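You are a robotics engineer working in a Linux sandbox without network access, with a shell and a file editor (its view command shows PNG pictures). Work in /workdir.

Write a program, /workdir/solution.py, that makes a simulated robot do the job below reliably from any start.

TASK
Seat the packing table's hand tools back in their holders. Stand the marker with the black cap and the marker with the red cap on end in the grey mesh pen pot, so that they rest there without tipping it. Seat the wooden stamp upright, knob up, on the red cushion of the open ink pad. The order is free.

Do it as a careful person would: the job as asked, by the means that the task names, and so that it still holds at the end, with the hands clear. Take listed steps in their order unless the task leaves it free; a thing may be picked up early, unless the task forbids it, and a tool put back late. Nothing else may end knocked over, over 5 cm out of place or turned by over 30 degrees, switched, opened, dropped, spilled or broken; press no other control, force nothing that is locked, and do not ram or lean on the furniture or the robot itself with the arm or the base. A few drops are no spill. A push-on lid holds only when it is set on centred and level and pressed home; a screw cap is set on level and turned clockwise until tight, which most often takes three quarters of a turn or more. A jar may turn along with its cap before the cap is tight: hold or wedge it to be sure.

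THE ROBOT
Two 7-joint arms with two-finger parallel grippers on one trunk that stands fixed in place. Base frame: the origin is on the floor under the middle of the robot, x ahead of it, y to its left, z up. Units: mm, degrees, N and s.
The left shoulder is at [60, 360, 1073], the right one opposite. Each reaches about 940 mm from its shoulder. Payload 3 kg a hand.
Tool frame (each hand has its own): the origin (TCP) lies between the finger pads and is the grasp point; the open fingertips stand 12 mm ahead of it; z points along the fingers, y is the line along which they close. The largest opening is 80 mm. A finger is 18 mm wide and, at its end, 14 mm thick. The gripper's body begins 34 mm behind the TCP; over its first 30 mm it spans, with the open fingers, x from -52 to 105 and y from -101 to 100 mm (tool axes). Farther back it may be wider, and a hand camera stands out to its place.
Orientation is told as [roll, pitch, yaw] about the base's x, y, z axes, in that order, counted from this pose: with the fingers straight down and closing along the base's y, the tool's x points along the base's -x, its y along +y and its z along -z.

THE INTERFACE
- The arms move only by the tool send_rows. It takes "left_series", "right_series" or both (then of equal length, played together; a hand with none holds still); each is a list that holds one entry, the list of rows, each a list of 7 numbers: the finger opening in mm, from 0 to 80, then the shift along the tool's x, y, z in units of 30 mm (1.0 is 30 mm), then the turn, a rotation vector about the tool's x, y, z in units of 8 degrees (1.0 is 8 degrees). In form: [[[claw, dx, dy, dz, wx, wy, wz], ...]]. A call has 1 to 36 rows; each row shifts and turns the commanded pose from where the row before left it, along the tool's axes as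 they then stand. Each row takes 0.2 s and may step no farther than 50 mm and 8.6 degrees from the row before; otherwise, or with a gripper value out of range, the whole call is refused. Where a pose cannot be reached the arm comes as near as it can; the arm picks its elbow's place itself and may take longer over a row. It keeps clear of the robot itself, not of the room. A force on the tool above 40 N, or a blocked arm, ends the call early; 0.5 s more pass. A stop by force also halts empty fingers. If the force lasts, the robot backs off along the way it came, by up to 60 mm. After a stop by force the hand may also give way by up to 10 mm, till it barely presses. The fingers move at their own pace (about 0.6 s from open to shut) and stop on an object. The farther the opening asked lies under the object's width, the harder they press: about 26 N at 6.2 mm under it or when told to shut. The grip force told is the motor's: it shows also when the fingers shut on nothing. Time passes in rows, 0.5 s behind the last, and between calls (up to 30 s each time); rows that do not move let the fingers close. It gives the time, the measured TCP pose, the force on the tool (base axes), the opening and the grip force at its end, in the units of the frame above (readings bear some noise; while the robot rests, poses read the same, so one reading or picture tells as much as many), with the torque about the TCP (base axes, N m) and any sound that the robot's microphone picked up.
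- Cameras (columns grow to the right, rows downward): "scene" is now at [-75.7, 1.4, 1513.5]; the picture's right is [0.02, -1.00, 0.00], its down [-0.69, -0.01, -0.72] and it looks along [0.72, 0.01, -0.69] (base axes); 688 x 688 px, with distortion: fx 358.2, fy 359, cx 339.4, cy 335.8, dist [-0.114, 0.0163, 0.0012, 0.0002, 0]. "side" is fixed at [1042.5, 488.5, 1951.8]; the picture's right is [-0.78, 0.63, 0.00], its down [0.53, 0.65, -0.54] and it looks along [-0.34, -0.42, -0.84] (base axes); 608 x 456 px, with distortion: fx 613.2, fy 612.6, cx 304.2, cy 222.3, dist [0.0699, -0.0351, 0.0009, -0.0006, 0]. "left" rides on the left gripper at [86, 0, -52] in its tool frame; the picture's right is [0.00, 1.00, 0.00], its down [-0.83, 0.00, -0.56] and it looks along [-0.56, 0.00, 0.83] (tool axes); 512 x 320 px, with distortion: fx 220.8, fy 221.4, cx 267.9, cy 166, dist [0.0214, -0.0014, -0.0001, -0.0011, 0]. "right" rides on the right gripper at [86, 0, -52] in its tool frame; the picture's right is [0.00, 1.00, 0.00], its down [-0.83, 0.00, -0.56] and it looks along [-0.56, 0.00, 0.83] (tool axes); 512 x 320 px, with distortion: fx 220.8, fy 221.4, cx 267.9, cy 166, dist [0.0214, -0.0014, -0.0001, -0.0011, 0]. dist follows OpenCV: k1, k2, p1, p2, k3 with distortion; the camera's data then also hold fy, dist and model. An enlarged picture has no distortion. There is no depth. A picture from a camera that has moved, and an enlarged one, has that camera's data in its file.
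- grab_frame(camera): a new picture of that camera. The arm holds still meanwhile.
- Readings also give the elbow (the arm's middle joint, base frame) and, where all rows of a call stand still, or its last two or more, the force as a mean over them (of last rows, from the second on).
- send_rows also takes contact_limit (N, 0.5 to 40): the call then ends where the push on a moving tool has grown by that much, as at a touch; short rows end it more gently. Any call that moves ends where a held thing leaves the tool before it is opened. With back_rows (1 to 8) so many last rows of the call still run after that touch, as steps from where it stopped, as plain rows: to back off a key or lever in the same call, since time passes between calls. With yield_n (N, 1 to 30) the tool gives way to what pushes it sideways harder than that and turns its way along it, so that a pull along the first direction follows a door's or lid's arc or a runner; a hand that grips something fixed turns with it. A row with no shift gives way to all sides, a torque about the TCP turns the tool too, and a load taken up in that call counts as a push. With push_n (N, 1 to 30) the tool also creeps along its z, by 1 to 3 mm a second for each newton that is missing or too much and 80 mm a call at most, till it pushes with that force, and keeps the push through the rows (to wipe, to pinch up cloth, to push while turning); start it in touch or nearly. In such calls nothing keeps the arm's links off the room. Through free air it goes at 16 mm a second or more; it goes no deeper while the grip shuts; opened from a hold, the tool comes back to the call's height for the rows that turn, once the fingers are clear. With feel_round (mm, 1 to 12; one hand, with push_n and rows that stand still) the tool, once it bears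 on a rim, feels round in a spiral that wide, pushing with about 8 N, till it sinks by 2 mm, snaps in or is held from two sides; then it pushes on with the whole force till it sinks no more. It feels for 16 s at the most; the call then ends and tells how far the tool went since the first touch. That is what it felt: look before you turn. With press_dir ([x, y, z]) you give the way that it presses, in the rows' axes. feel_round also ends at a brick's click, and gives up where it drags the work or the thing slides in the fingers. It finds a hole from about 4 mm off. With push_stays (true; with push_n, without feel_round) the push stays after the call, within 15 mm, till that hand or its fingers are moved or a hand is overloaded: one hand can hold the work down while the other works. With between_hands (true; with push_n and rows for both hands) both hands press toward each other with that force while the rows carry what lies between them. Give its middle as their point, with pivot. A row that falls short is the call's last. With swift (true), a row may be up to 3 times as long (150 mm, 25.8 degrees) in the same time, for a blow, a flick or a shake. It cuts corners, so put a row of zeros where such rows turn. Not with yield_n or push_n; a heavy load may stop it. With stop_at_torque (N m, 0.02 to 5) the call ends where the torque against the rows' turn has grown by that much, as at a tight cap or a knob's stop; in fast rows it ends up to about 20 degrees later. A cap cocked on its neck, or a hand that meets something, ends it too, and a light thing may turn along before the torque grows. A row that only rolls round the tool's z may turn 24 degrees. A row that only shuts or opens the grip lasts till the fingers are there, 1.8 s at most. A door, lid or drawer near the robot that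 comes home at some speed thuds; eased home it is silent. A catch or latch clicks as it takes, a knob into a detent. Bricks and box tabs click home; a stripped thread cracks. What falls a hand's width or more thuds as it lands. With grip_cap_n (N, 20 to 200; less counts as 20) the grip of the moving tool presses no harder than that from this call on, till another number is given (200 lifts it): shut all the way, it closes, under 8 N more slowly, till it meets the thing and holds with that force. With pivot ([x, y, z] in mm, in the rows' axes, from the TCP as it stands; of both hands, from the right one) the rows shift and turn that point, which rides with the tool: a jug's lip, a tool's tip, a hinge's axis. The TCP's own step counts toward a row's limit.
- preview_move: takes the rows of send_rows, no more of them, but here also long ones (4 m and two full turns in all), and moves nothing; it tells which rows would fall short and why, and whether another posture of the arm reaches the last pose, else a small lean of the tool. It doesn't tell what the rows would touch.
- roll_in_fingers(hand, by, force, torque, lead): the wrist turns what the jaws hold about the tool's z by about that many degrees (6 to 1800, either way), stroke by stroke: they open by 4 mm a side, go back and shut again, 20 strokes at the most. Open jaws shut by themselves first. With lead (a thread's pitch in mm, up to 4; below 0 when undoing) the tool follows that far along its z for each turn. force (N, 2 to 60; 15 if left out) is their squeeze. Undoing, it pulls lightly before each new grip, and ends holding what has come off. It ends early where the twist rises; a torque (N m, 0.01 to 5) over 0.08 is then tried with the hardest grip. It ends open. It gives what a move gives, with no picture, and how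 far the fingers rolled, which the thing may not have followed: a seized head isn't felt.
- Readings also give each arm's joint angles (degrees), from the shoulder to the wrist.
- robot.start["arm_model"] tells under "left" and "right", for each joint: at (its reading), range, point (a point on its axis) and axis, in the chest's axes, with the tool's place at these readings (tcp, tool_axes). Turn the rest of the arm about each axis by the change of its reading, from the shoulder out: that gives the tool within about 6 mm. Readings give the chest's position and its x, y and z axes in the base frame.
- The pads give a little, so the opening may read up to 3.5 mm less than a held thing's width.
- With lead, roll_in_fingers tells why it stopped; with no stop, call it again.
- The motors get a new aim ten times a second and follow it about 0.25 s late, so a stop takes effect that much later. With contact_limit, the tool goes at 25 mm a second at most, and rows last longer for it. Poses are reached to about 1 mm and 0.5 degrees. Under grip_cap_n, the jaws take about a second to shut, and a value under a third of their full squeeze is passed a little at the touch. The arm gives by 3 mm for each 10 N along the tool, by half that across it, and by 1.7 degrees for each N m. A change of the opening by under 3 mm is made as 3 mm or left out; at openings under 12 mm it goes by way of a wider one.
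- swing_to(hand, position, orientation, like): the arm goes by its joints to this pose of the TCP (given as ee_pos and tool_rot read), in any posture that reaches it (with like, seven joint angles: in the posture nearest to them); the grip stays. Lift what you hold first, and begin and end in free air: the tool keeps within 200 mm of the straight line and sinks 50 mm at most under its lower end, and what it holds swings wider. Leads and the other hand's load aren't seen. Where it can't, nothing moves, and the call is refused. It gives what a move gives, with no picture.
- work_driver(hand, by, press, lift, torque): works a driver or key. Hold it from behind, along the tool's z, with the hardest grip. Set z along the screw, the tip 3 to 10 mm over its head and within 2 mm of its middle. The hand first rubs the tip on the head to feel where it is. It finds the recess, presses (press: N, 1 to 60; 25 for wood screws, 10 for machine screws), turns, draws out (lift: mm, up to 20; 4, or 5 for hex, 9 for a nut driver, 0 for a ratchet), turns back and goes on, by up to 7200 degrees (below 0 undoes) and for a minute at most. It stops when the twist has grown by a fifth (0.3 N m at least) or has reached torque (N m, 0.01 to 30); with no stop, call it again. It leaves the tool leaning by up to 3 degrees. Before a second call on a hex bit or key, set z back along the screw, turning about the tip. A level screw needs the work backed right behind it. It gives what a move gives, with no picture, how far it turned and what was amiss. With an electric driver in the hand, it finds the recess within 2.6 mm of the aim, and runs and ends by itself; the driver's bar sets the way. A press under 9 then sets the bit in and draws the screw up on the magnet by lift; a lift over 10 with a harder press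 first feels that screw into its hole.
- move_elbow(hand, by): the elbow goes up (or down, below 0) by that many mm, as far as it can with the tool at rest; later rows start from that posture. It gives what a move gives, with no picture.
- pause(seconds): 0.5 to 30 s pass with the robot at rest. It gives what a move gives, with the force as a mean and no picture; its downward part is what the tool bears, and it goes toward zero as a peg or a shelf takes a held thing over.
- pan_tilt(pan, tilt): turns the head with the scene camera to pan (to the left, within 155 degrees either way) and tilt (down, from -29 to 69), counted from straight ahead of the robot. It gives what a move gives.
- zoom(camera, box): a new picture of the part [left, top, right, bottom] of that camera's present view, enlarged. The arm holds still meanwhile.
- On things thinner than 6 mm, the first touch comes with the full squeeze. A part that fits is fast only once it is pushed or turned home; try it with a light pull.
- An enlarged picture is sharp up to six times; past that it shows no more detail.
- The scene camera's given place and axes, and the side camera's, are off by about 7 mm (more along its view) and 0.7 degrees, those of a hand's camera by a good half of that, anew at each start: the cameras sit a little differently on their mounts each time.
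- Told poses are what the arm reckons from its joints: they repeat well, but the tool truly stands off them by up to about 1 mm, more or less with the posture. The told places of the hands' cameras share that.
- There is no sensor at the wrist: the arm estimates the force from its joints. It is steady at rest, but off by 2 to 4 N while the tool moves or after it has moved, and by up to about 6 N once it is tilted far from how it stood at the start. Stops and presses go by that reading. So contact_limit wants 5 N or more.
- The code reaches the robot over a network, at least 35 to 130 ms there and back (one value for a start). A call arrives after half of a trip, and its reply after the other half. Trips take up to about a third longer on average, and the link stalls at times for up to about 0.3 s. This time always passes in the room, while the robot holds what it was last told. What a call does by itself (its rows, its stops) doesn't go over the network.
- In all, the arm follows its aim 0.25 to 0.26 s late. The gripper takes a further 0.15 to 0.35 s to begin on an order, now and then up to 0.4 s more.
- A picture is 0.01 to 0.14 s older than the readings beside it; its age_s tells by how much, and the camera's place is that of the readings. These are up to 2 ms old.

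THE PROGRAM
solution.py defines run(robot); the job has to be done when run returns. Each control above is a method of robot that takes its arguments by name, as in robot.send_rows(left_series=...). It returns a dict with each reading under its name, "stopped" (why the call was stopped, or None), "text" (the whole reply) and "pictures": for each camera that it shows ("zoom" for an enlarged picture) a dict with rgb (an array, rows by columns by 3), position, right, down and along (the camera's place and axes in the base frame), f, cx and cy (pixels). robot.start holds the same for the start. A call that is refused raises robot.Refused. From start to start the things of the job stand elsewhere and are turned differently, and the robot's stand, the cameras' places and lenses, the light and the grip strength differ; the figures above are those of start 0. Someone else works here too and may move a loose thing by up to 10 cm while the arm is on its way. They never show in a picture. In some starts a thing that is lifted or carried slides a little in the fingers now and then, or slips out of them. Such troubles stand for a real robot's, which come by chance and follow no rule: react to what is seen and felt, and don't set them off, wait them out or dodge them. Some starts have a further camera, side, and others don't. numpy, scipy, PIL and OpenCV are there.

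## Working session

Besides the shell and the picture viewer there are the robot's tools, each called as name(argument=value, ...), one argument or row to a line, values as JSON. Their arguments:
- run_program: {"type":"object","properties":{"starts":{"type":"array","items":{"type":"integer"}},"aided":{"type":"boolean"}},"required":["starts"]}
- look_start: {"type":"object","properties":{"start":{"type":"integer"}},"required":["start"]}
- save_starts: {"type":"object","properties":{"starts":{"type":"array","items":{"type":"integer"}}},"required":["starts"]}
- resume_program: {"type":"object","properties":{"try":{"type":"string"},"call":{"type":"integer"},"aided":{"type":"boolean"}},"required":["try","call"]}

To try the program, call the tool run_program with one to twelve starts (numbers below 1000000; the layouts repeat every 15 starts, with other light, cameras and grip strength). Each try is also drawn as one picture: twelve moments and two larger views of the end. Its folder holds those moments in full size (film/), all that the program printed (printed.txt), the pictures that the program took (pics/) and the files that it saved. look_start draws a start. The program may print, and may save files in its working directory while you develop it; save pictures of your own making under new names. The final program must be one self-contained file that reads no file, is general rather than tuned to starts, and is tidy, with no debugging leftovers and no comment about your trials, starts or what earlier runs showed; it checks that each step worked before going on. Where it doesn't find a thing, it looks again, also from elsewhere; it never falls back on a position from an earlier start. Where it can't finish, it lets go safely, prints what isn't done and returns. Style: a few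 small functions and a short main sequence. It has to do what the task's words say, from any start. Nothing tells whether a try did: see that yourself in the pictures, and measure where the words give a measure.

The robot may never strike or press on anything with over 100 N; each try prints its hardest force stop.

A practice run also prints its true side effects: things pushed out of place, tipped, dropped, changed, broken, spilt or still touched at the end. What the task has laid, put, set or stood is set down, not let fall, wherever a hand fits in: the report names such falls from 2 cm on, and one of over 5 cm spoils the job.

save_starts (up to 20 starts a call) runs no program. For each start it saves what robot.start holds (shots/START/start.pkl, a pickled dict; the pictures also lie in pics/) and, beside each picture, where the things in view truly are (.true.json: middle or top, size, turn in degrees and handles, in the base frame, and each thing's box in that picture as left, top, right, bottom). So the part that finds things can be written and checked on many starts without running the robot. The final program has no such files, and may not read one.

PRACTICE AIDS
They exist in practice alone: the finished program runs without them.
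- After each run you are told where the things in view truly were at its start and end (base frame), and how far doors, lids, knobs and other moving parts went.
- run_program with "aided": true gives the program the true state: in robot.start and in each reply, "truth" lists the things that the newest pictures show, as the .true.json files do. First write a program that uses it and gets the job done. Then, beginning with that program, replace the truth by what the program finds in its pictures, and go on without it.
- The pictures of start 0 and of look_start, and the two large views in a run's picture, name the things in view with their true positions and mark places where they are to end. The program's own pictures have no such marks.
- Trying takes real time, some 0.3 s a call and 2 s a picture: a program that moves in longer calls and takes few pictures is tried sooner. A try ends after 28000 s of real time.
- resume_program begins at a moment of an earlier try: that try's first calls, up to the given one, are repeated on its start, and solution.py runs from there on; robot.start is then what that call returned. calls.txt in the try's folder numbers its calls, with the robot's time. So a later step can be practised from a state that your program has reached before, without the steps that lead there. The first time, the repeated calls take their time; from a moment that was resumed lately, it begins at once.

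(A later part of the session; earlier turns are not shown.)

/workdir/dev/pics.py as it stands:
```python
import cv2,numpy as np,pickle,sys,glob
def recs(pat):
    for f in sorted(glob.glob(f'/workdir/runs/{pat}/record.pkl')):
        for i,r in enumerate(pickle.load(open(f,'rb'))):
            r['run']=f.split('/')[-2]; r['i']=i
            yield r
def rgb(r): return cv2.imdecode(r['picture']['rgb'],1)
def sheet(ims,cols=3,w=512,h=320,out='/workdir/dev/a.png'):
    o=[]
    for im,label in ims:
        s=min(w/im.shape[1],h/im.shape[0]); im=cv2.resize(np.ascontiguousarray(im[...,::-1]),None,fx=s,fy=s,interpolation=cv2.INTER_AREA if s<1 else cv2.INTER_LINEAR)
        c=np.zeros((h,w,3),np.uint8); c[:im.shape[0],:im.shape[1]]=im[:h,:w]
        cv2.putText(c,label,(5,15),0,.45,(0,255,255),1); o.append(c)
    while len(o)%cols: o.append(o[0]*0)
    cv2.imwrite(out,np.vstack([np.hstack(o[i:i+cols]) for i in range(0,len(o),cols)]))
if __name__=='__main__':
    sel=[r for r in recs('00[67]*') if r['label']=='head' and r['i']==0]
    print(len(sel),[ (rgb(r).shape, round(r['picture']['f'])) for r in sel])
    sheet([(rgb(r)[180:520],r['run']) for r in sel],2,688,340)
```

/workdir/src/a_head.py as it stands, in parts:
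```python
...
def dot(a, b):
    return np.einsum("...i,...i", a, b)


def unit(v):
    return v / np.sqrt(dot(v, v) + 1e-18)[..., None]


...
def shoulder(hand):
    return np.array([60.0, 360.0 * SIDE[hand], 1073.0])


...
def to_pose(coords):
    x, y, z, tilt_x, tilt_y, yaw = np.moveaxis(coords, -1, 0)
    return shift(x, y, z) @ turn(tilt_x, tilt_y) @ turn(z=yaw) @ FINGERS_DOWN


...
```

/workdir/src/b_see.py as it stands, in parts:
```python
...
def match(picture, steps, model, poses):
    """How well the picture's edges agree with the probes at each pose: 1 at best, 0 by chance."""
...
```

View /workdir/dev/a.png

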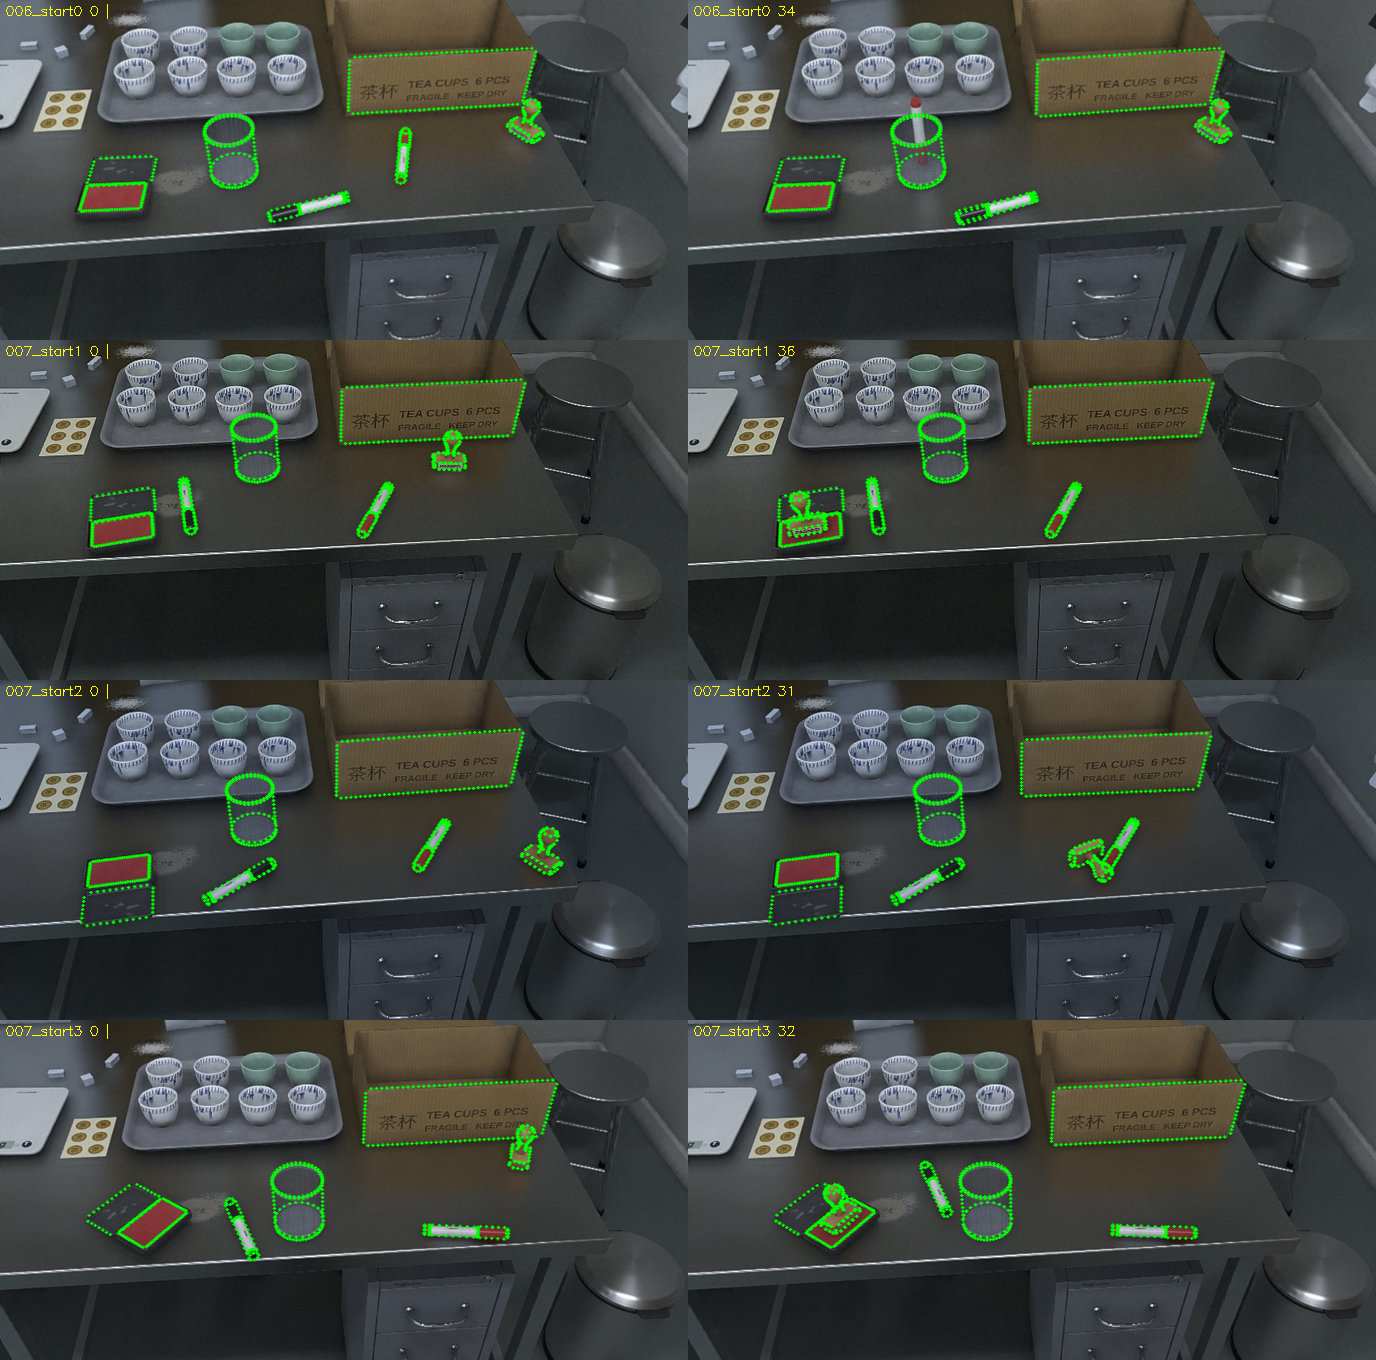

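```bash
cd /workdir/dev && cat > t6.py <<'EOF'
from lib import *
import re
def bend(hand,tools):
    along=tools[...,:3,2]; back=shoulder(hand)-(tools[...,:3,3]-207*along)
    inward=unit(back-dot(back,along)[...,None]*along); reach=88*inward-back; st=np.linalg.norm(reach,axis=-1)
    fold=np.arccos(np.clip((st**2+47624)/(785.6*st),-1,1))+.21; ahead=unit(reach); up=unit([0,0,1]-ahead*ahead[...,2:])
    return np.degrees(np.arcsin(dot(ahead*np.cos(fold)-up*np.sin(fold),inward))),st
rows=set()
for f in glob.glob('../runs/00[67]*/printed.txt'):
    for l in open(f):
        m=re.match(r'(feel|move) (left|right) \[(.*?)\] \[(.*?)\].*\[(.*?)\] ',l)
        if m:
            c,e=[np.array(m[k].split(),float) for k in (3,4)]; j=eval(m[5]); b,st=bend(m[2],to_pose(c))
            if b>0 or st>670 or (abs(e).max()>5 and 'force' not in l): rows.add((round(float(b)),round(float(st)),m[2],tuple(int(v) for v in c),round(abs(e).max()),'touch' if 'force' in l else '',round(j[4]),round(j[5]),round(j[6])))
last=None
for r in sorted(rows):
    if last!=(r[0],r[1]//10): print(*r)
    last=(r[0],r[1]//10)
EOF
python3 t6.py
```

```text
-69 703 left (800, 83, 894, 0, 0, 17) 1  -5 69 40
-68 702 left (800, 83, 883, 0, 0, 17) 3  -6 68 40
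-65 710 right (646, 229, 948, -2, -17, -8) 2  20 66 50
-63 705 left (800, 83, 808, 0, 0, 17) 0  -6 63 40
-61 708 left (800, 83, 773, 0, 0, 17) 0  -6 61 40
-56 685 right (636, 208, 948, 6, -10, 31) 2  -3 55 16
-54 681 right (780, 20, 991, 16, -9, 60) 1  -29 58 -23
-53 678 right (601, 235, 948, 7, -10, 33) 0  6 54 12
-52 695 left (730, -150, 991, -14, -14, -45) 1  -31 55 3
-51 685 left (836, 74, 991, -9, -16, -30) 1  12 52 -16
-48 704 right (644, 255, 868, 14, -10, 54) 2  28 51 -18
-45 687 right (673, 226, 950, -6, -42, -8) 1  12 44 61
-40 696 right (673, 226, 832, -6, -42, -8) 6 touch 11 38 66
-37 700 left (573, -353, 934, -21, -21, -45) 1  -34 40 25
-32 705 left (573, -353, 858, -21, -21, -45) 1  -34 35 25
-31 702 left (573, -353, 868, -22, -21, -45) 0  -37 35 26
-11 684 right (661, 280, 866, 34, -25, 54) 1  42 16 -36
-9 690 right (661, 280, 831, 34, -25, 54) 6 touch 42 14 -37
-4 675 left (721, -187, 811, -19, -41, -205) 1  -46 8 -121
-4 684 left (721, -187, 776, -19, -41, -205) 0  -46 7 -120
0 674 left (754, -175, 876, -36, -35, -45) 5 touch -44 3 18
1 421 right (595, -150, 811, -16, -42, 159) 0  -110 44 -42
1 433 right (595, -150, 776, -16, -42, 159) 1  -113 45 -39
2 551 right (718, 19, 991, 19, -41, 206) 1  -11 -2 -165
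3 560 right (802, -442, 858, 11, -41, 15) 0  64 3 -88
5 333 right (552, -158, 1030, 2, -45, 182) 1  -71 -1 -92
5 532 right (783, -481, 934, 0, -42, 0) 0  41 -3 -50
5 568 right (802, -442, 824, 11, -41, 15) 1  66 -2 -95
5 587 left (674, -129, 886, -20, -40, -207) 3  -46 -5 -118
9 480 right (607, 29, 886, 9, -44, 191) 2  -106 22 -64
9 604 left (674, -129, 811, -20, -40, -207) 1  -44 -11 -113
11 543 right (783, -481, 858, 0, -42, 0) 0  38 -12 -54
11 566 right (754, -42, 876, 12, -44, 15) 6 touch -80 -4 90
12 499 right (607, 29, 811, 9, -44, 191) 0  -117 26 -54
12 561 right (718, 19, 886, 20, -40, 206) 1  -13 -13 -160
13 511 right (607, 29, 776, 9, -44, 191) 1  -122 27 -50
14 552 right (783, -481, 824, 0, -42, 0) 1  34 -15 -55
17 579 right (718, 19, 811, 20, -40, 206) 1  -13 -17 -158
19 590 right (718, 19, 776, 20, -40, 206) 1  -11 -19 -156
24 343 right (553, -158, 886, 2, -45, 182) 0  -34 -33 -101
26 376 right (608, -208, 886, 22, -39, 210) 0  -3 -29 -206
26 443 right (645, -102, 886, 18, -41, 203) 0  7 -27 -187
27 369 right (553, -158, 811, 2, -45, 182) 1  -137 44 -54
27 385 right (553, -158, 776, 2, -45, 182) 1  -142 48 -52
32 401 right (608, -208, 811, 22, -39, 210) 26  -2 -33 -210
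33 417 right (608, -208, 776, 22, -39, 210) 50  -3 -33 -210
33 466 right (645, -102, 811, 18, -41, 203) 0  1 -33 -179
35 480 right (645, -102, 776, 18, -41, 203) 34  0 -32 -179
```

```bash
cd /workdir && ls -la . src dev && cat src/a_head.py
```

```text
.:
total 40
drwxr-xr-x  8 agent agent 4096 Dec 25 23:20 .
drwxr-xr-x 22 root  root  4096 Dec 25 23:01 ..
drwxr-xr-x  2 agent agent 4096 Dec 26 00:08 dev
drwxr-xr-x  2 agent agent 4096 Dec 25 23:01 pics
drwxr-xr-x 16 agent agent 4096 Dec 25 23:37 runs
drwxr-xr-x 22 agent agent 4096 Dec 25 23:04 shots
-rw-r--r--  1 agent agent 8079 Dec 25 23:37 solution.py
drwxr-xr-x  2 agent agent 4096 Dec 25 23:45 src
drwxr-xr-x  3 agent agent 4096 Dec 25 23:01 start0

dev:
total 14028
drwxr-xr-x 2 agent agent    4096 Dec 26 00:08 .
drwxr-xr-x 8 agent agent    4096 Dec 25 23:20 ..
-rw-r--r-- 1 agent agent 2623821 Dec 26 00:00 a.png
-rw-r--r-- 1 agent agent   26528 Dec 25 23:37 aided_007.py
-rw-r--r-- 1 agent agent 2684175 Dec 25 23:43 b.png
-rw-r--r-- 1 agent agent    2466 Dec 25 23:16 base.py
-rw-r--r-- 1 agent agent  565555 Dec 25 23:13 c.png
-rw-r--r-- 1 agent agent    1958 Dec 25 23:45 cal.pkl
-rw-r--r-- 1 agent agent     336 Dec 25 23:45 cal.py
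-rw-r--r-- 1 agent agent    2498 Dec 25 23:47 dims.py
-rw-r--r-- 1 agent agent    2438 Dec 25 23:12 explore1.py
-rw-r--r-- 1 agent agent     917 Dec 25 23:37 hand.py
-rw-r--r-- 1 agent agent     243 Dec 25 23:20 layouts.py
-rw-r--r-- 1 agent agent    1964 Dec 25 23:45 lib.py
-rw-r--r-- 1 agent agent 2430727 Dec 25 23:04 m0.png
-rw-r--r-- 1 agent agent 2480519 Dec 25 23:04 m12.png
-rw-r--r-- 1 agent agent  950957 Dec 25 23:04 m18.png
-rw-r--r-- 1 agent agent 2498660 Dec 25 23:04 m6.png
-rw-r--r-- 1 agent agent    1073 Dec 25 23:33 pics.py
-rw-r--r-- 1 agent agent     729 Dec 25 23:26 rec.py
-rw-r--r-- 1 agent agent     635 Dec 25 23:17 sheet.py
-rw-r--r-- 1 agent agent     474 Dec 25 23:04 summ.py
-rw-r--r-- 1 agent agent     926 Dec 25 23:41 t1.py
-rw-r--r-- 1 agent agent    2055 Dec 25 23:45 t2.py
-rw-r--r-- 1 agent agent     583 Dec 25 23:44 t3.py
-rw-r--r-- 1 agent agent    1781 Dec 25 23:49 t4.py
-rw-r--r-- 1 agent agent    1075 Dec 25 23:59 t5.py
-rw-r--r-- 1 agent agent    1055 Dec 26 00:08 t6.py

src:
total 52
drwxr-xr-x 2 agent agent 4096 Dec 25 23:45 .
drwxr-xr-x 8 agent agent 4096 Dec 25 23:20 ..
-rw-r--r-- 1 agent agent 7170 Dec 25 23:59 a_head.py
-rw-r--r-- 1 agent agent 5786 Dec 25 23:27 b_aided.py
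-rw-r--r-- 1 agent agent 9480 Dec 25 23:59 b_see.py
-rw-r--r-- 1 agent agent 6746 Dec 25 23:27 c_plan.py
-rw-r--r-- 1 agent agent 6966 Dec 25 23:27 d_steps.py
"""Stand both markers in the pen pot and seat the stamp on the ink pad.

Poses are 4x4 matrices in the base frame, in mm. Things are found by fitting their known shapes
to camera pictures. A thing that no single grip can take to its holder is first laid down at a
handier spot. After every move, good or bad, the table is surveyed anew.
"""
import itertools

import cv2
import numpy as np
from scipy.spatial.transform import Rotation

TABLE = 760.0
POT_RADIUS, POT_FLOOR, POT_RIM = 40.0, 4.0, 98.0
CUSHION, CUSHION_TOP = (48.0, 29.0), 14.0       # half length and width; height
PAD = (55.0, 36.0)                              # half length and width; its lid lies beside it, along y
MARKER_HALF, MARKER_RADIUS = 67.5, 9.0          # a marker's z runs from its middle to its cap
BLOCK, BLOCK_TOP = (28.7, 16.0), 20.6           # the stamp's z runs from its face to its knob
KNOB, KNOB_RADIUS, STAMP_TOP = 64.0, 14.3, 75.5
CARTON = (221.0, 351.0, 130.0)                  # its origin is the middle of its front foot line
MARKERS = ("red marker", "black marker")
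HOLDER = {"red marker": "pot", "black marker": "pot", "stamp": "pad"}

SIDE = {"left": 1, "right": -1}
FINGERS_DOWN = np.diag([-1.0, 1.0, -1.0, 1.0])
TRAVEL = TABLE + 270                            # an empty hand clears everything at this height


class Trouble(Exception):
    """A step did not go as planned."""


# ---------------------------------------------------------------- geometry

def stack(*columns):
    return np.stack(np.broadcast_arrays(*columns), -1).astype(float)


def grid(*axes):
    return np.array(list(itertools.product(*axes)), float)


def dot(a, b):
    return np.einsum("...i,...i", a, b)


def unit(v):
    return v / np.sqrt(dot(v, v) + 1e-18)[..., None]


def heading(v):
    return np.degrees(np.arctan2(v[..., 1], v[..., 0]))


def shift(x=0, y=0, z=0):
    offset = stack(x, y, z)
    poses = np.tile(np.eye(4), offset.shape[:-1] + (1, 1))
    poses[..., :3, 3] = offset
    return poses


def turn(x=0, y=0, z=0):
    """Poses turned by these rotation vectors, in degrees."""
    vectors = stack(x, y, z)
    poses = np.tile(np.eye(4), vectors.shape[:-1] + (1, 1))
    poses[..., :3, :3] = Rotation.from_rotvec(vectors, degrees=True).as_matrix()
    return poses


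def apply(poses, points):
    return np.asarray(points, float) @ np.swapaxes(poses[..., :3, :3], -1, -2) + poses[..., None, :3, 3]


def ring(radius, z, count=24):
    angles = np.arange(count) * 2 * np.pi / count
    return stack(radius * np.cos(angles), radius * np.sin(angles), z)


def slant(poses):
    """The angle between the poses' z and the vertical, either way up."""
    return np.degrees(np.arccos(np.minimum(abs(poses[..., 2, 2]), 1)))


def shoulder(hand):
    return np.array([60.0, 360.0 * SIDE[hand], 1073.0])


def to_coords(hand, tools):
    """Tool poses as [x, y, z, tilt about x, tilt about y, yaw], with the yaw that the wrist can make."""
    up = -tools[..., :3, 2]
    tilt = unit(stack(-up[..., 1], up[..., 0])) * np.degrees(np.arccos(np.clip(up[..., 2:], -1, 1)))
    yaw = heading((turn(-tilt[..., 0], -tilt[..., 1]) @ tools @ FINGERS_DOWN)[..., :3, 0])
    middle = heading(tools[..., :3, 3] - shoulder(hand)) - 45 * SIDE[hand]
    return np.concatenate([tools[..., :3, 3], tilt, stack(middle + (yaw - middle + 180) % 360 - 180)], -1)


def to_pose(coords):
    x, y, z, tilt_x, tilt_y, yaw = np.moveaxis(coords, -1, 0)
    return shift(x, y, z) @ turn(tilt_x, tilt_y) @ turn(z=yaw) @ FINGERS_DOWN


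def at_height(coords, z):
    return np.array([*coords[:2], z, *coords[3:]])


# ---------------------------------------------------------------- arms

class Arm:
    def __init__(self, robot, hand):
        self.robot, self.hand, self.state = robot, hand, robot.start
        self.claw, self.yaw = 80.0, 0.0

    @property
    def pose(self):
        roll, pitch, yaw = self.state[self.hand + "_tool_rot"]
        return shift(*self.state[self.hand + "_ee_pos"]) @ turn(z=yaw) @ turn(y=pitch) @ turn(roll) @ FINGERS_DOWN

    @property
    def coords(self):
        coords = to_coords(self.hand, self.pose)
        coords[5] += 360 * round((self.yaw - coords[5]) / 360)
        return coords

    @property
    def width(self):
        return self.state[self.hand + "_gripper_width"]

    def rows(self, way, mm, degrees):
        """Rows along straight legs through these tool coordinates, no longer than mm and degrees."""
        stops = [self.coords]
        for end in way:
            leg = end - stops[-1]
            size = max(np.linalg.norm(leg[:3]) / mm, (np.linalg.norm(leg[3:5]) + abs(leg[5])) / degrees)
            stops += list(np.linspace(stops[-1], end, int(size) + 2)[1:])
        poses = to_pose(np.array(stops))
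        steps = np.linalg.inv(poses[:-1]) @ poses[1:]
        turns = Rotation.from_matrix(steps[:, :3, :3]).as_rotvec(degrees=True)
        return np.column_stack([np.full(len(steps), self.claw), steps[:, :3, 3] / 30, turns / 8]).tolist()

    def send(self, rows, **options):
        self.state = self.robot.send_rows(**{self.hand + "_series": [rows]}, **options)
        WATCH(self)
        return self.state["stopped"]

    def reaches(self, way):
        rows = self.rows(way, 400, 30)
        if len(rows) > 36:
            return False
        text = self.robot.preview_move(**{self.hand + "_series": [rows]})["text"]
        LOG('preview', self.hand, text[:150])
        return "fall short" not in text

    def move(self, *way, mm=35):
        rows = self.rows(way, mm, 7)
        for first in range(0, len(rows), 36):
            stopped = self.send(rows[first:first + 36])
            self.yaw += sum(-8 * row[6] for row in rows[first:first + 36])
            self.yaw = self.coords[5]
            if stopped:
                raise Trouble(f"the {self.hand} arm stopped: {stopped}")
        LOG('move', self.hand, np.round(way[-1]), np.round(self.coords - way[-1], 1), self.state[self.hand + '_joint angles'], self.width)
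        if abs(self.coords - way[-1]).max() > 6:
            raise Trouble(f"the {self.hand} arm fell short")

    def feel(self, end):
        """Go slowly to these coordinates; tell whether the tool touched something on the way."""
        stopped = self.send(self.rows([end], 15, 4), contact_limit=5)
        LOG('feel', self.hand, np.round(end), np.round(self.coords - end, 1), (stopped or '')[:70], self.state[self.hand + '_joint angles'], self.width)
        return bool(stopped)

    def grip(self, claw):
        self.claw = claw
        self.send([[claw, 0, 0, 0, 0, 0, 0]])
        LOG('grip', claw, self.width)

    def rise(self):
        if self.coords[2] < TRAVEL:
            self.send(self.rows([at_height(self.coords, TRAVEL)], 35, 7))

    def park(self):
        """Go to a rest beside the head's view, in a relaxed posture."""
        self.rise()
        self.state = self.robot.swing_to(hand=self.hand, position=[430, 470 * SIDE[self.hand], 1130],
                                         orientation=[0, -12, -40 * SIDE[self.hand]], like=[-18, -30, 0, 142, 0, 60, -58])
        self.yaw = 0.0
        LOG('park', self.hand, self.state[self.hand + '_joint angles'], self.state['stopped'])
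```

```bash
cd /workdir && cat src/b_see.py && cat src/b_aided.py
```

```text
# ---------------------------------------------------------------- shapes as seen
# A probe is a point on an edge: its place, its surface normal, the edge's direction, the range of
# cosines between normal and line of sight in which it shows, and the way that the colour changes
# from its outer to its inner side (all zero where that depends on the background).

ANY, LIGHT, DARK = np.zeros(3), np.array([0, 1.0, 0]), np.array([-1.0, 0, 0])
RED, BROWN = np.array([1.0, -1, 0]), np.array([1.0, 1, -1.8])


def probes(points, normals, tangents, window, colour):
    return np.hstack([np.broadcast_to(part, (len(points), np.shape(part)[-1]))
                      for part in (points, normals, tangents, window, colour)])


def outline(profile, colour):
    """Probes on the outline of a turned shape with this profile of (radius, z)."""
    normals = unit(np.gradient(np.array(profile, float), axis=0)[:, ::-1] * [1, -1])
    return np.vstack([probes(ring(*point, 18), ring(*normal, 18), ANY, (-0.174, 0.174), colour)
                      for point, normal in zip(profile, normals)])


def band(radius, z, colour, least=0.2, count=24):
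    """Probes round a turned shape; their inner side is the upper one."""
    outward = ring(1, 0, count)
    return probes(ring(radius, z, count), outward, np.cross([0, 0, 1], outward), (least, 1), colour)


def border(corners, normal, colour, step):
    """Probes along a line through these corners; their inner side is on its left."""
    return np.vstack([probes(np.linspace(a, b, int(np.linalg.norm(b - a) / step) + 3)[1:-1], normal, unit(b - a), (0.05, 1), colour)
                      for a, b in itertools.pairwise(corners)])


def face(pose, x, y, colour, step):
    """Probes round a rectangle of these half sizes that faces along the pose's z."""
    return border(apply(pose, stack([x, x, -x, -x, x], [-y, y, y, -y, -y], 0)), pose[:3, 2], colour, step)


def marker_probes(cap):
    return np.vstack([outline(stack(8.3, np.linspace(-55, 13, 7)), ANY), outline(stack(9.3, np.linspace(23, 62, 5)), cap),
                      band(8.3, -60, LIGHT), band(8.3, 18, -LIGHT), band(8, -MARKER_HALF, ANY, -1, 8), band(7, MARKER_HALF, ANY, -1, 8)])


def stamp_probes(colour):
    (x, y), z = BLOCK, (BLOCK_TOP - 5.5) / 2
    block = shift(z=BLOCK_TOP - z)
    handle = [(7.6, 27), (6.4, 33), (6.2, 39), (7.2, 45), (9.4, 51), (12.5, 57), (14.3, 63), (14.2, 69), (11.6, 74)]
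    return np.vstack([outline(handle, colour), band(10.5, STAMP_TOP, ANY, -1, 7), face(block @ shift(z=z), x, y, colour, 14)]
                     + [face(block @ turn(z=a) @ shift(x) @ turn(y=90), z, y, colour, 14) for a in (0, 180)]
                     + [face(block @ turn(z=a) @ shift(y=y) @ turn(-90), x, z, colour, 14) for a in (0, 180)])


FINGER = stack([-9, -9, 9, 9, 9], [42, 48, 48, 48, 41], [-6, -6, -6, 9, 9])
PROBES = {
    "fingers": np.vstack([border(pad, (1, 0, 0), DARK, 1) for pad in (FINGER, FINGER[::-1] * [1, -1, 1])]),
    "red marker": marker_probes(RED),
    "black marker": marker_probes(DARK),
    "stamp": np.vstack([stamp_probes(BROWN), stamp_probes(ANY)]),
    "pot": np.vstack([outline(stack(39.5, np.linspace(10, 90, 10)), ANY), band(POT_RADIUS, 0, ANY, 0, 48),
                      band(POT_RADIUS, POT_RIM, ANY, -1, 36), band(POT_RADIUS, POT_RIM - 4, ANY, -1, 36), band(41, 8, ANY, -1, 24)]),
    "pad": np.vstack([face(shift(z=CUSHION_TOP), *np.add(CUSHION, 1.5), RED, 4), face(shift(0, 72, 6), 55, 36, ANY, 12)]),
    "carton": face(shift(z=CARTON[2] / 2) @ turn(y=-90), CARTON[2] / 2, CARTON[1] / 2, BROWN, 10),
}
PAINT = {       # colours along a thing's z
    "red marker": {-45: LIGHT, 5: LIGHT, 42: RED},
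    "black marker": {-45: LIGHT, 5: LIGHT, 42: DARK},
    "stamp": {12: BROWN + LIGHT / 2, KNOB: BROWN + LIGHT / 2},
    "pad": {CUSHION_TOP: RED},
}
RESTS = {       # the ways in which a thing can rest
    "red marker": shift(z=MARKER_RADIUS) @ turn(y=90),
    "black marker": shift(z=MARKER_RADIUS) @ turn(y=90),
    "stamp": np.array([np.eye(4), shift(z=BLOCK[1]) @ turn(91), shift(z=34) @ turn(y=108)]),
}


# ---------------------------------------------------------------- fitting shapes to pictures

def project(picture, points):
    """The pixels at which the picture shows these points."""
    seen = (points - picture["position"]) @ np.transpose([picture["right"], picture["down"], picture["along"]])
    flat = seen[..., :2] / np.maximum(seen[..., 2:], 1)
    k1, k2 = picture.get("dist", (0, 0))[:2]
    r2 = np.minimum((flat ** 2).sum(-1, keepdims=True), 3)
    return flat * (1 + k1 * r2 + k2 * r2 ** 2) * picture["f"] + [picture["cx"], picture["cy"]]


def sample(image, pixels):
    """The image's values at these pixels; zero outside it."""
    rows = np.resize(pixels.astype(np.float32), (len(pixels) // 1000 + 1, 1000, 2))
    return cv2.remap(image, rows, None, cv2.INTER_LINEAR).reshape(-1, image.shape[2])[:len(pixels)]


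def slopes(picture, blur):
    """The steps in each colour's logarithm across and down the picture, at this blur in pixels."""
    smooth = cv2.GaussianBlur(np.log(picture["rgb"].astype(np.float32) + 12), (0, 0), blur)
    return [cv2.Sobel(smooth, -1, *way, scale=np.hypot(blur, 0.7) / 3.2) for way in ((1, 0), (0, 1))]


def match(picture, steps, model, poses):
    """How well the picture's edges agree with the probes at each pose: 1 at best, 0 by chance."""
    points, normals, tangents, windows, colours = np.split(model, [3, 6, 9, 11], 1)
    places, turned = apply(poses, points), np.swapaxes(poses[:, :3, :3], 1, 2)
    sights = picture["position"] - places
    facing = dot(normals @ turned, sights) / np.sqrt(dot(sights, sights))
    which, probe = shown = np.nonzero((facing >= windows[:, 0]) & (facing <= windows[:, 1]))
    outward = np.cross((tangents @ turned)[shown], sights[shown]) + (normals * ~tangents.any(1)[:, None] @ turned)[shown]
    x, y = unit(outward @ np.transpose([picture["right"], picture["down"]])).T[..., None]
    pixels = project(picture, places[shown])
    right, down = (sample(step, pixels) for step in steps)
    across, along, colour = right * x + down * y, right * y - down * x, colours[probe]
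    signed = colours.any(1)[probe]
    across = np.where(signed, -dot(across, colour), np.sqrt(dot(across, across) / 2))
    along = np.where(signed, dot(along, colour), np.sqrt(dot(along, along) / 2))
    agree = np.where(signed, across, across - along) / np.sqrt(across ** 2 + np.where(signed, 6, 1) * along ** 2 + 0.02)
    return np.bincount(which, agree, len(poses)) / np.maximum(np.bincount(which, None, len(poses)), 1)


def fit(picture, name, guesses, spread, about=None, pull=0.0):
    """The thing's best pose near these guesses, and its match.

    A guess may shift and turn by the spread, about itself or in the frame about, at a cost of pull for each mm or degree.
    """
    random = np.random.default_rng(0)
    guesses = np.reshape(guesses, (-1, 4, 4))
    starts = np.resize(guesses, (max(len(guesses), 2000), 4, 4))
    frames = shift(*starts[:, :3, 3].T) if about is None else np.broadcast_to(about, starts.shape)
    starts = np.linalg.inv(frames) @ starts
    moves, brood = random.uniform(-1, 1, (len(starts), 6)) * spread, 1
    moves[:len(guesses)] = 0
    pixels_per_mm = min(picture["f"] / np.linalg.norm(guesses[0, :3, 3] - picture["position"]), 1.4)
    for blur, keep in zip((3.5, 3.5, 3, 2.5, 2, 1.5, 1, 1, 0.8, 0.8), (80, 50, 30, 16, 8, 4, 2, 1, 1, 1)):
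        steps = slopes(picture, max(blur * pixels_per_mm, 0.8))
        poses = frames @ shift(*moves.T[:3]) @ turn(*moves.T[3:]) @ starts
        scores = np.concatenate([match(picture, steps, PROBES[name], batch)
                                 for batch in np.array_split(poses, len(poses) // 300 + 1)])
        scores -= pull * np.linalg.norm(moves, axis=1)
        fittest = scores.reshape(-1, brood).argmax(1) + np.arange(0, len(scores), brood)
        brood = 200 // keep + 10
        parents = np.repeat(fittest[np.argsort(-scores[fittest])[:keep]], brood)
        jitter = random.normal(0, 1.5 * blur, (len(parents), 6)) * (np.arange(len(parents)) % brood / brood)[:, None]
        frames, starts, moves = frames[parents], starts[parents], np.clip(moves[parents] + jitter, np.negative(spread), spread)
    return poses[scores.argmax()], scores.max()


def on_table(name, world, count=200000):
    """Random poses in which the thing might rest on the table or on the pad."""
    random = np.random.default_rng(0)
    if name == "carton":
        return shift(*random.uniform((700, -520), (1050, -140), (count, 2)).T, TABLE)
    x, y, yaw = random.uniform((-320, -260, 0), (0, 760, 360), (count, 3)).T
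    poses = world["carton"] @ shift(x, y) @ turn(z=yaw) @ np.resize(RESTS.get(name, np.eye(4)), (count, 4, 4))
    if name in HOLDER and "pad" in world:
        over_pad = (abs(apply(np.linalg.inv(world["pad"]), poses[:, :3, 3])[:, :2]) < PAD).all(1)
        poses[over_pad, 2, 3] += CUSHION_TOP
    return poses


def likely(picture, name, poses, count=5000):
    """Those of the poses at which the picture shows the thing's colours best."""
    colours = np.log(picture["rgb"].astype(np.float32) + 12)
    colours = cv2.GaussianBlur(colours, (0, 0), 1.5) - cv2.GaussianBlur(colours, (0, 0), 15)
    hints = np.zeros(len(poses))
    for z, paint in PAINT.get(name, {}).items():
        hints += sample(colours, project(picture, poses[:, :3, 3] + z * poses[:, :3, 2])) @ paint
    return poses[np.argsort(-hints, kind="stable")[:count]]

# ---------------------------------------------------------------- aided stand-in for the eyes
import pickle
RECORD = []
def LOG(*a):
    print(*a)

LAST = {}
def WATCH(arm):
    seen = {}
    for t in arm.state["truth"]:
        k = (t["name"], "top" in t); seen[k] = seen.get(k, -1) + 1; k += (seen[k],)
        p = np.array(t.get("centre", t.get("top")))
        if k in LAST and np.linalg.norm(LAST[k] - p) > 3 and (np.linalg.norm(p - arm.pose[:3, 3]) > 62 or arm.claw > 0):
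            LOG("   MOVED", k, LAST[k], "->", p, t.get("yaw"), t.get("tilt"), "tcp", np.round(arm.pose[:3, 3]), "t", arm.state["time_s"])
        LAST[k] = p

def zoom_on(robot, camera, cam, point, radius):
    d = np.asarray(point) - cam["position"]
    depth = d @ cam["along"]
    u, v, r = cam["cx"] + cam["f"] * d @ cam["right"] / depth, cam["cy"] + cam["f"] * d @ cam["down"] / depth, cam["f"] * radius / depth
    h, w = cam["rgb"].shape[:2]
    box = np.clip([u - r, v - r, u + r, v + r], 0, [w, h, w, h])
    if min(box[2] - box[0], box[3] - box[1]) < 10:
        box = np.array([0, 0, w, h])
    return robot.zoom(camera=camera, box=[float(b) for b in box])

def keep(label, name, reply, camera, arm=None):
    p = dict(list(reply["pictures"].values())[0]); p["rgb"] = cv2.imencode(".png", p["rgb"])[1]
    RECORD.append(dict(label=label, name=name, camera=camera, picture=p, truth=reply["truth"], tool=arm and arm.pose, width=arm and arm.width))
    pickle.dump(RECORD, open("record.pkl", "wb"))

def true_pose(name, truth, guess):
    key = {"pot": "pen pot", "pad": "ink pad", "stamp": "inspection stamp"}.get(name, "marker pen")
    ts = [t for t in truth if t["name"] == key and ("top" if name in ("pad", "pot") else "centre") in t]
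    if not ts:
        return None
    t = min(ts, key=lambda t: np.linalg.norm(np.array(t.get("centre", t.get("top"))) - guess[:3, 3]))
    if name == "pad":
        return shift(*t["top"][:2], TABLE) @ turn(z=t["yaw"])
    if name == "pot":
        return shift(*t["top"][:2], TABLE)
    if name == "stamp":
        if t["tilt"] > 3:
            LOG("   stamp tilted", t)
        if t["tilt"] > 50:
            raise SystemExit
        R = turn(z=t["yaw"])
        if guess[2, 3] > TABLE + 5:
            R = guess.copy(); R[:3, 3] = 0
        return shift(*t["centre"]) @ R @ shift(z=-38.5)
    up = 1 if guess[2, 2] >= 0 else -1
    if t["tilt"] > 45:
        lean = turn(z=t["yaw"]) @ turn(y=90 - up * t["tilt"])
        return shift(*t["centre"]) @ lean
    return shift(*t["centre"]) @ turn(z=t["yaw"]) @ turn(y=90 - up * t["tilt"])

def survey(robot, arms, world):
    first = not world
    r = robot.grab_frame(camera="scene"); cam = r["pictures"]["scene"]; truth = list(r["truth"])
    keep("head", None, zoom_on(robot, "scene", cam, [720, -100, 780], 560), "scene")
    for hand, arm in arms.items():
        arm.state = robot.pause(seconds=0.5)
        r = robot.grab_frame(camera=hand); keep("park", None, r, hand, arm); truth += r["truth"]
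        LOG("mount", hand, np.round(apply(np.linalg.inv(arm.pose), [r["pictures"][hand]["position"]]), 1))
        if first:
            keep("fingers", None, robot.zoom(camera=hand, box=[110, 200, 430, 320]), hand, arm)
    if first:
        ms = sorted({tuple(t["centre"]) for t in truth if t["name"] == "marker pen"}, key=lambda c: c[1])
        world = {"red marker": shift(*ms[0]), "black marker": shift(*ms[1]), "pot": shift(), "pad": shift(), "stamp": shift()}
        key = [tuple(int(v) for v in t["top"][:2]) for t in truth if t["name"] == "ink pad" and "top" in t][0]
        x, y = {(674,253): (865, -330), (694,279): (915, -280), (688,280): (865, -280), (675,225): (865, -330), (707,267): (815, -330), (619,246): (815, -330), (654,219): (865, -380), (661,279): (865, -330),
                (736,255): (865, -330), (687,236): (865, -330), (703,225): (865, -330), (665,278): (865, -330), (728,282): (865, -280), (767,196): (865, -380), (747,260): (915, -330)}[key]
        world["carton"] = shift(x, y, TABLE)
    st = [t for t in truth if t["name"] == "inspection stamp"]
    if st and st[0]["tilt"] > 50:
        keep("headzoom", "stamp", zoom_on(robot, "scene", cam, st[0]["centre"], 130), "scene")
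        LOG("STAMP LIES", st[0]); world.pop("stamp", None)
    for name in world:
        if name != "carton":
            world[name] = true_pose(name, truth, world[name])
            LOG("survey", name, np.round(world[name][:3, 3]), np.round(slant(world[name])))
    for name in world:
        if name != "carton" and (first or name == "pot" or name == "stamp"):
            keep("headzoom", name, zoom_on(robot, "scene", cam, world[name][:3, 3] + [0, 0, 40], 130), "scene")
            hand = "left" if world[name][1, 3] > 0 else "right"
            c = [r for r in RECORD if r["label"] == "park" and r["camera"] == hand][-1]["picture"]
            keep("parkzoom", name, zoom_on(robot, hand, dict(c, rgb=np.zeros((320, 512))), world[name][:3, 3] + [0, 0, 40], 100), hand, arms[hand])
    return world

def look(arm, name, guess, label):
    r = arm.robot.grab_frame(camera=arm.hand); keep(label, name, r, arm.hand, arm)
    truth = r["truth"] + arm.robot.grab_frame(camera="scene")["truth"] * 1 if true_pose(name, r["truth"], guess) is None else r["truth"]
    pose = true_pose(name, truth, guess)
    if pose is None:
        raise Trouble(f"the {name} is out of sight")
    if name in MARKERS:
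        a, b = guess[:3, 2], pose[:3, 2]
        rot = turn(*unit(np.cross(a, b)) * np.degrees(np.arccos(np.clip(a @ b, -1, 1))))
        R = guess.copy(); R[:3, 3] = 0
        pose = shift(*pose[:3, 3]) @ rot @ R
    LOG("look", label, name, np.round(pose[:3, 3] - guess[:3, 3], 1), np.round(np.degrees(Rotation.from_matrix(pose[:3, :3] @ guess[:3, :3].T).as_rotvec()), 1))
    return pose
```

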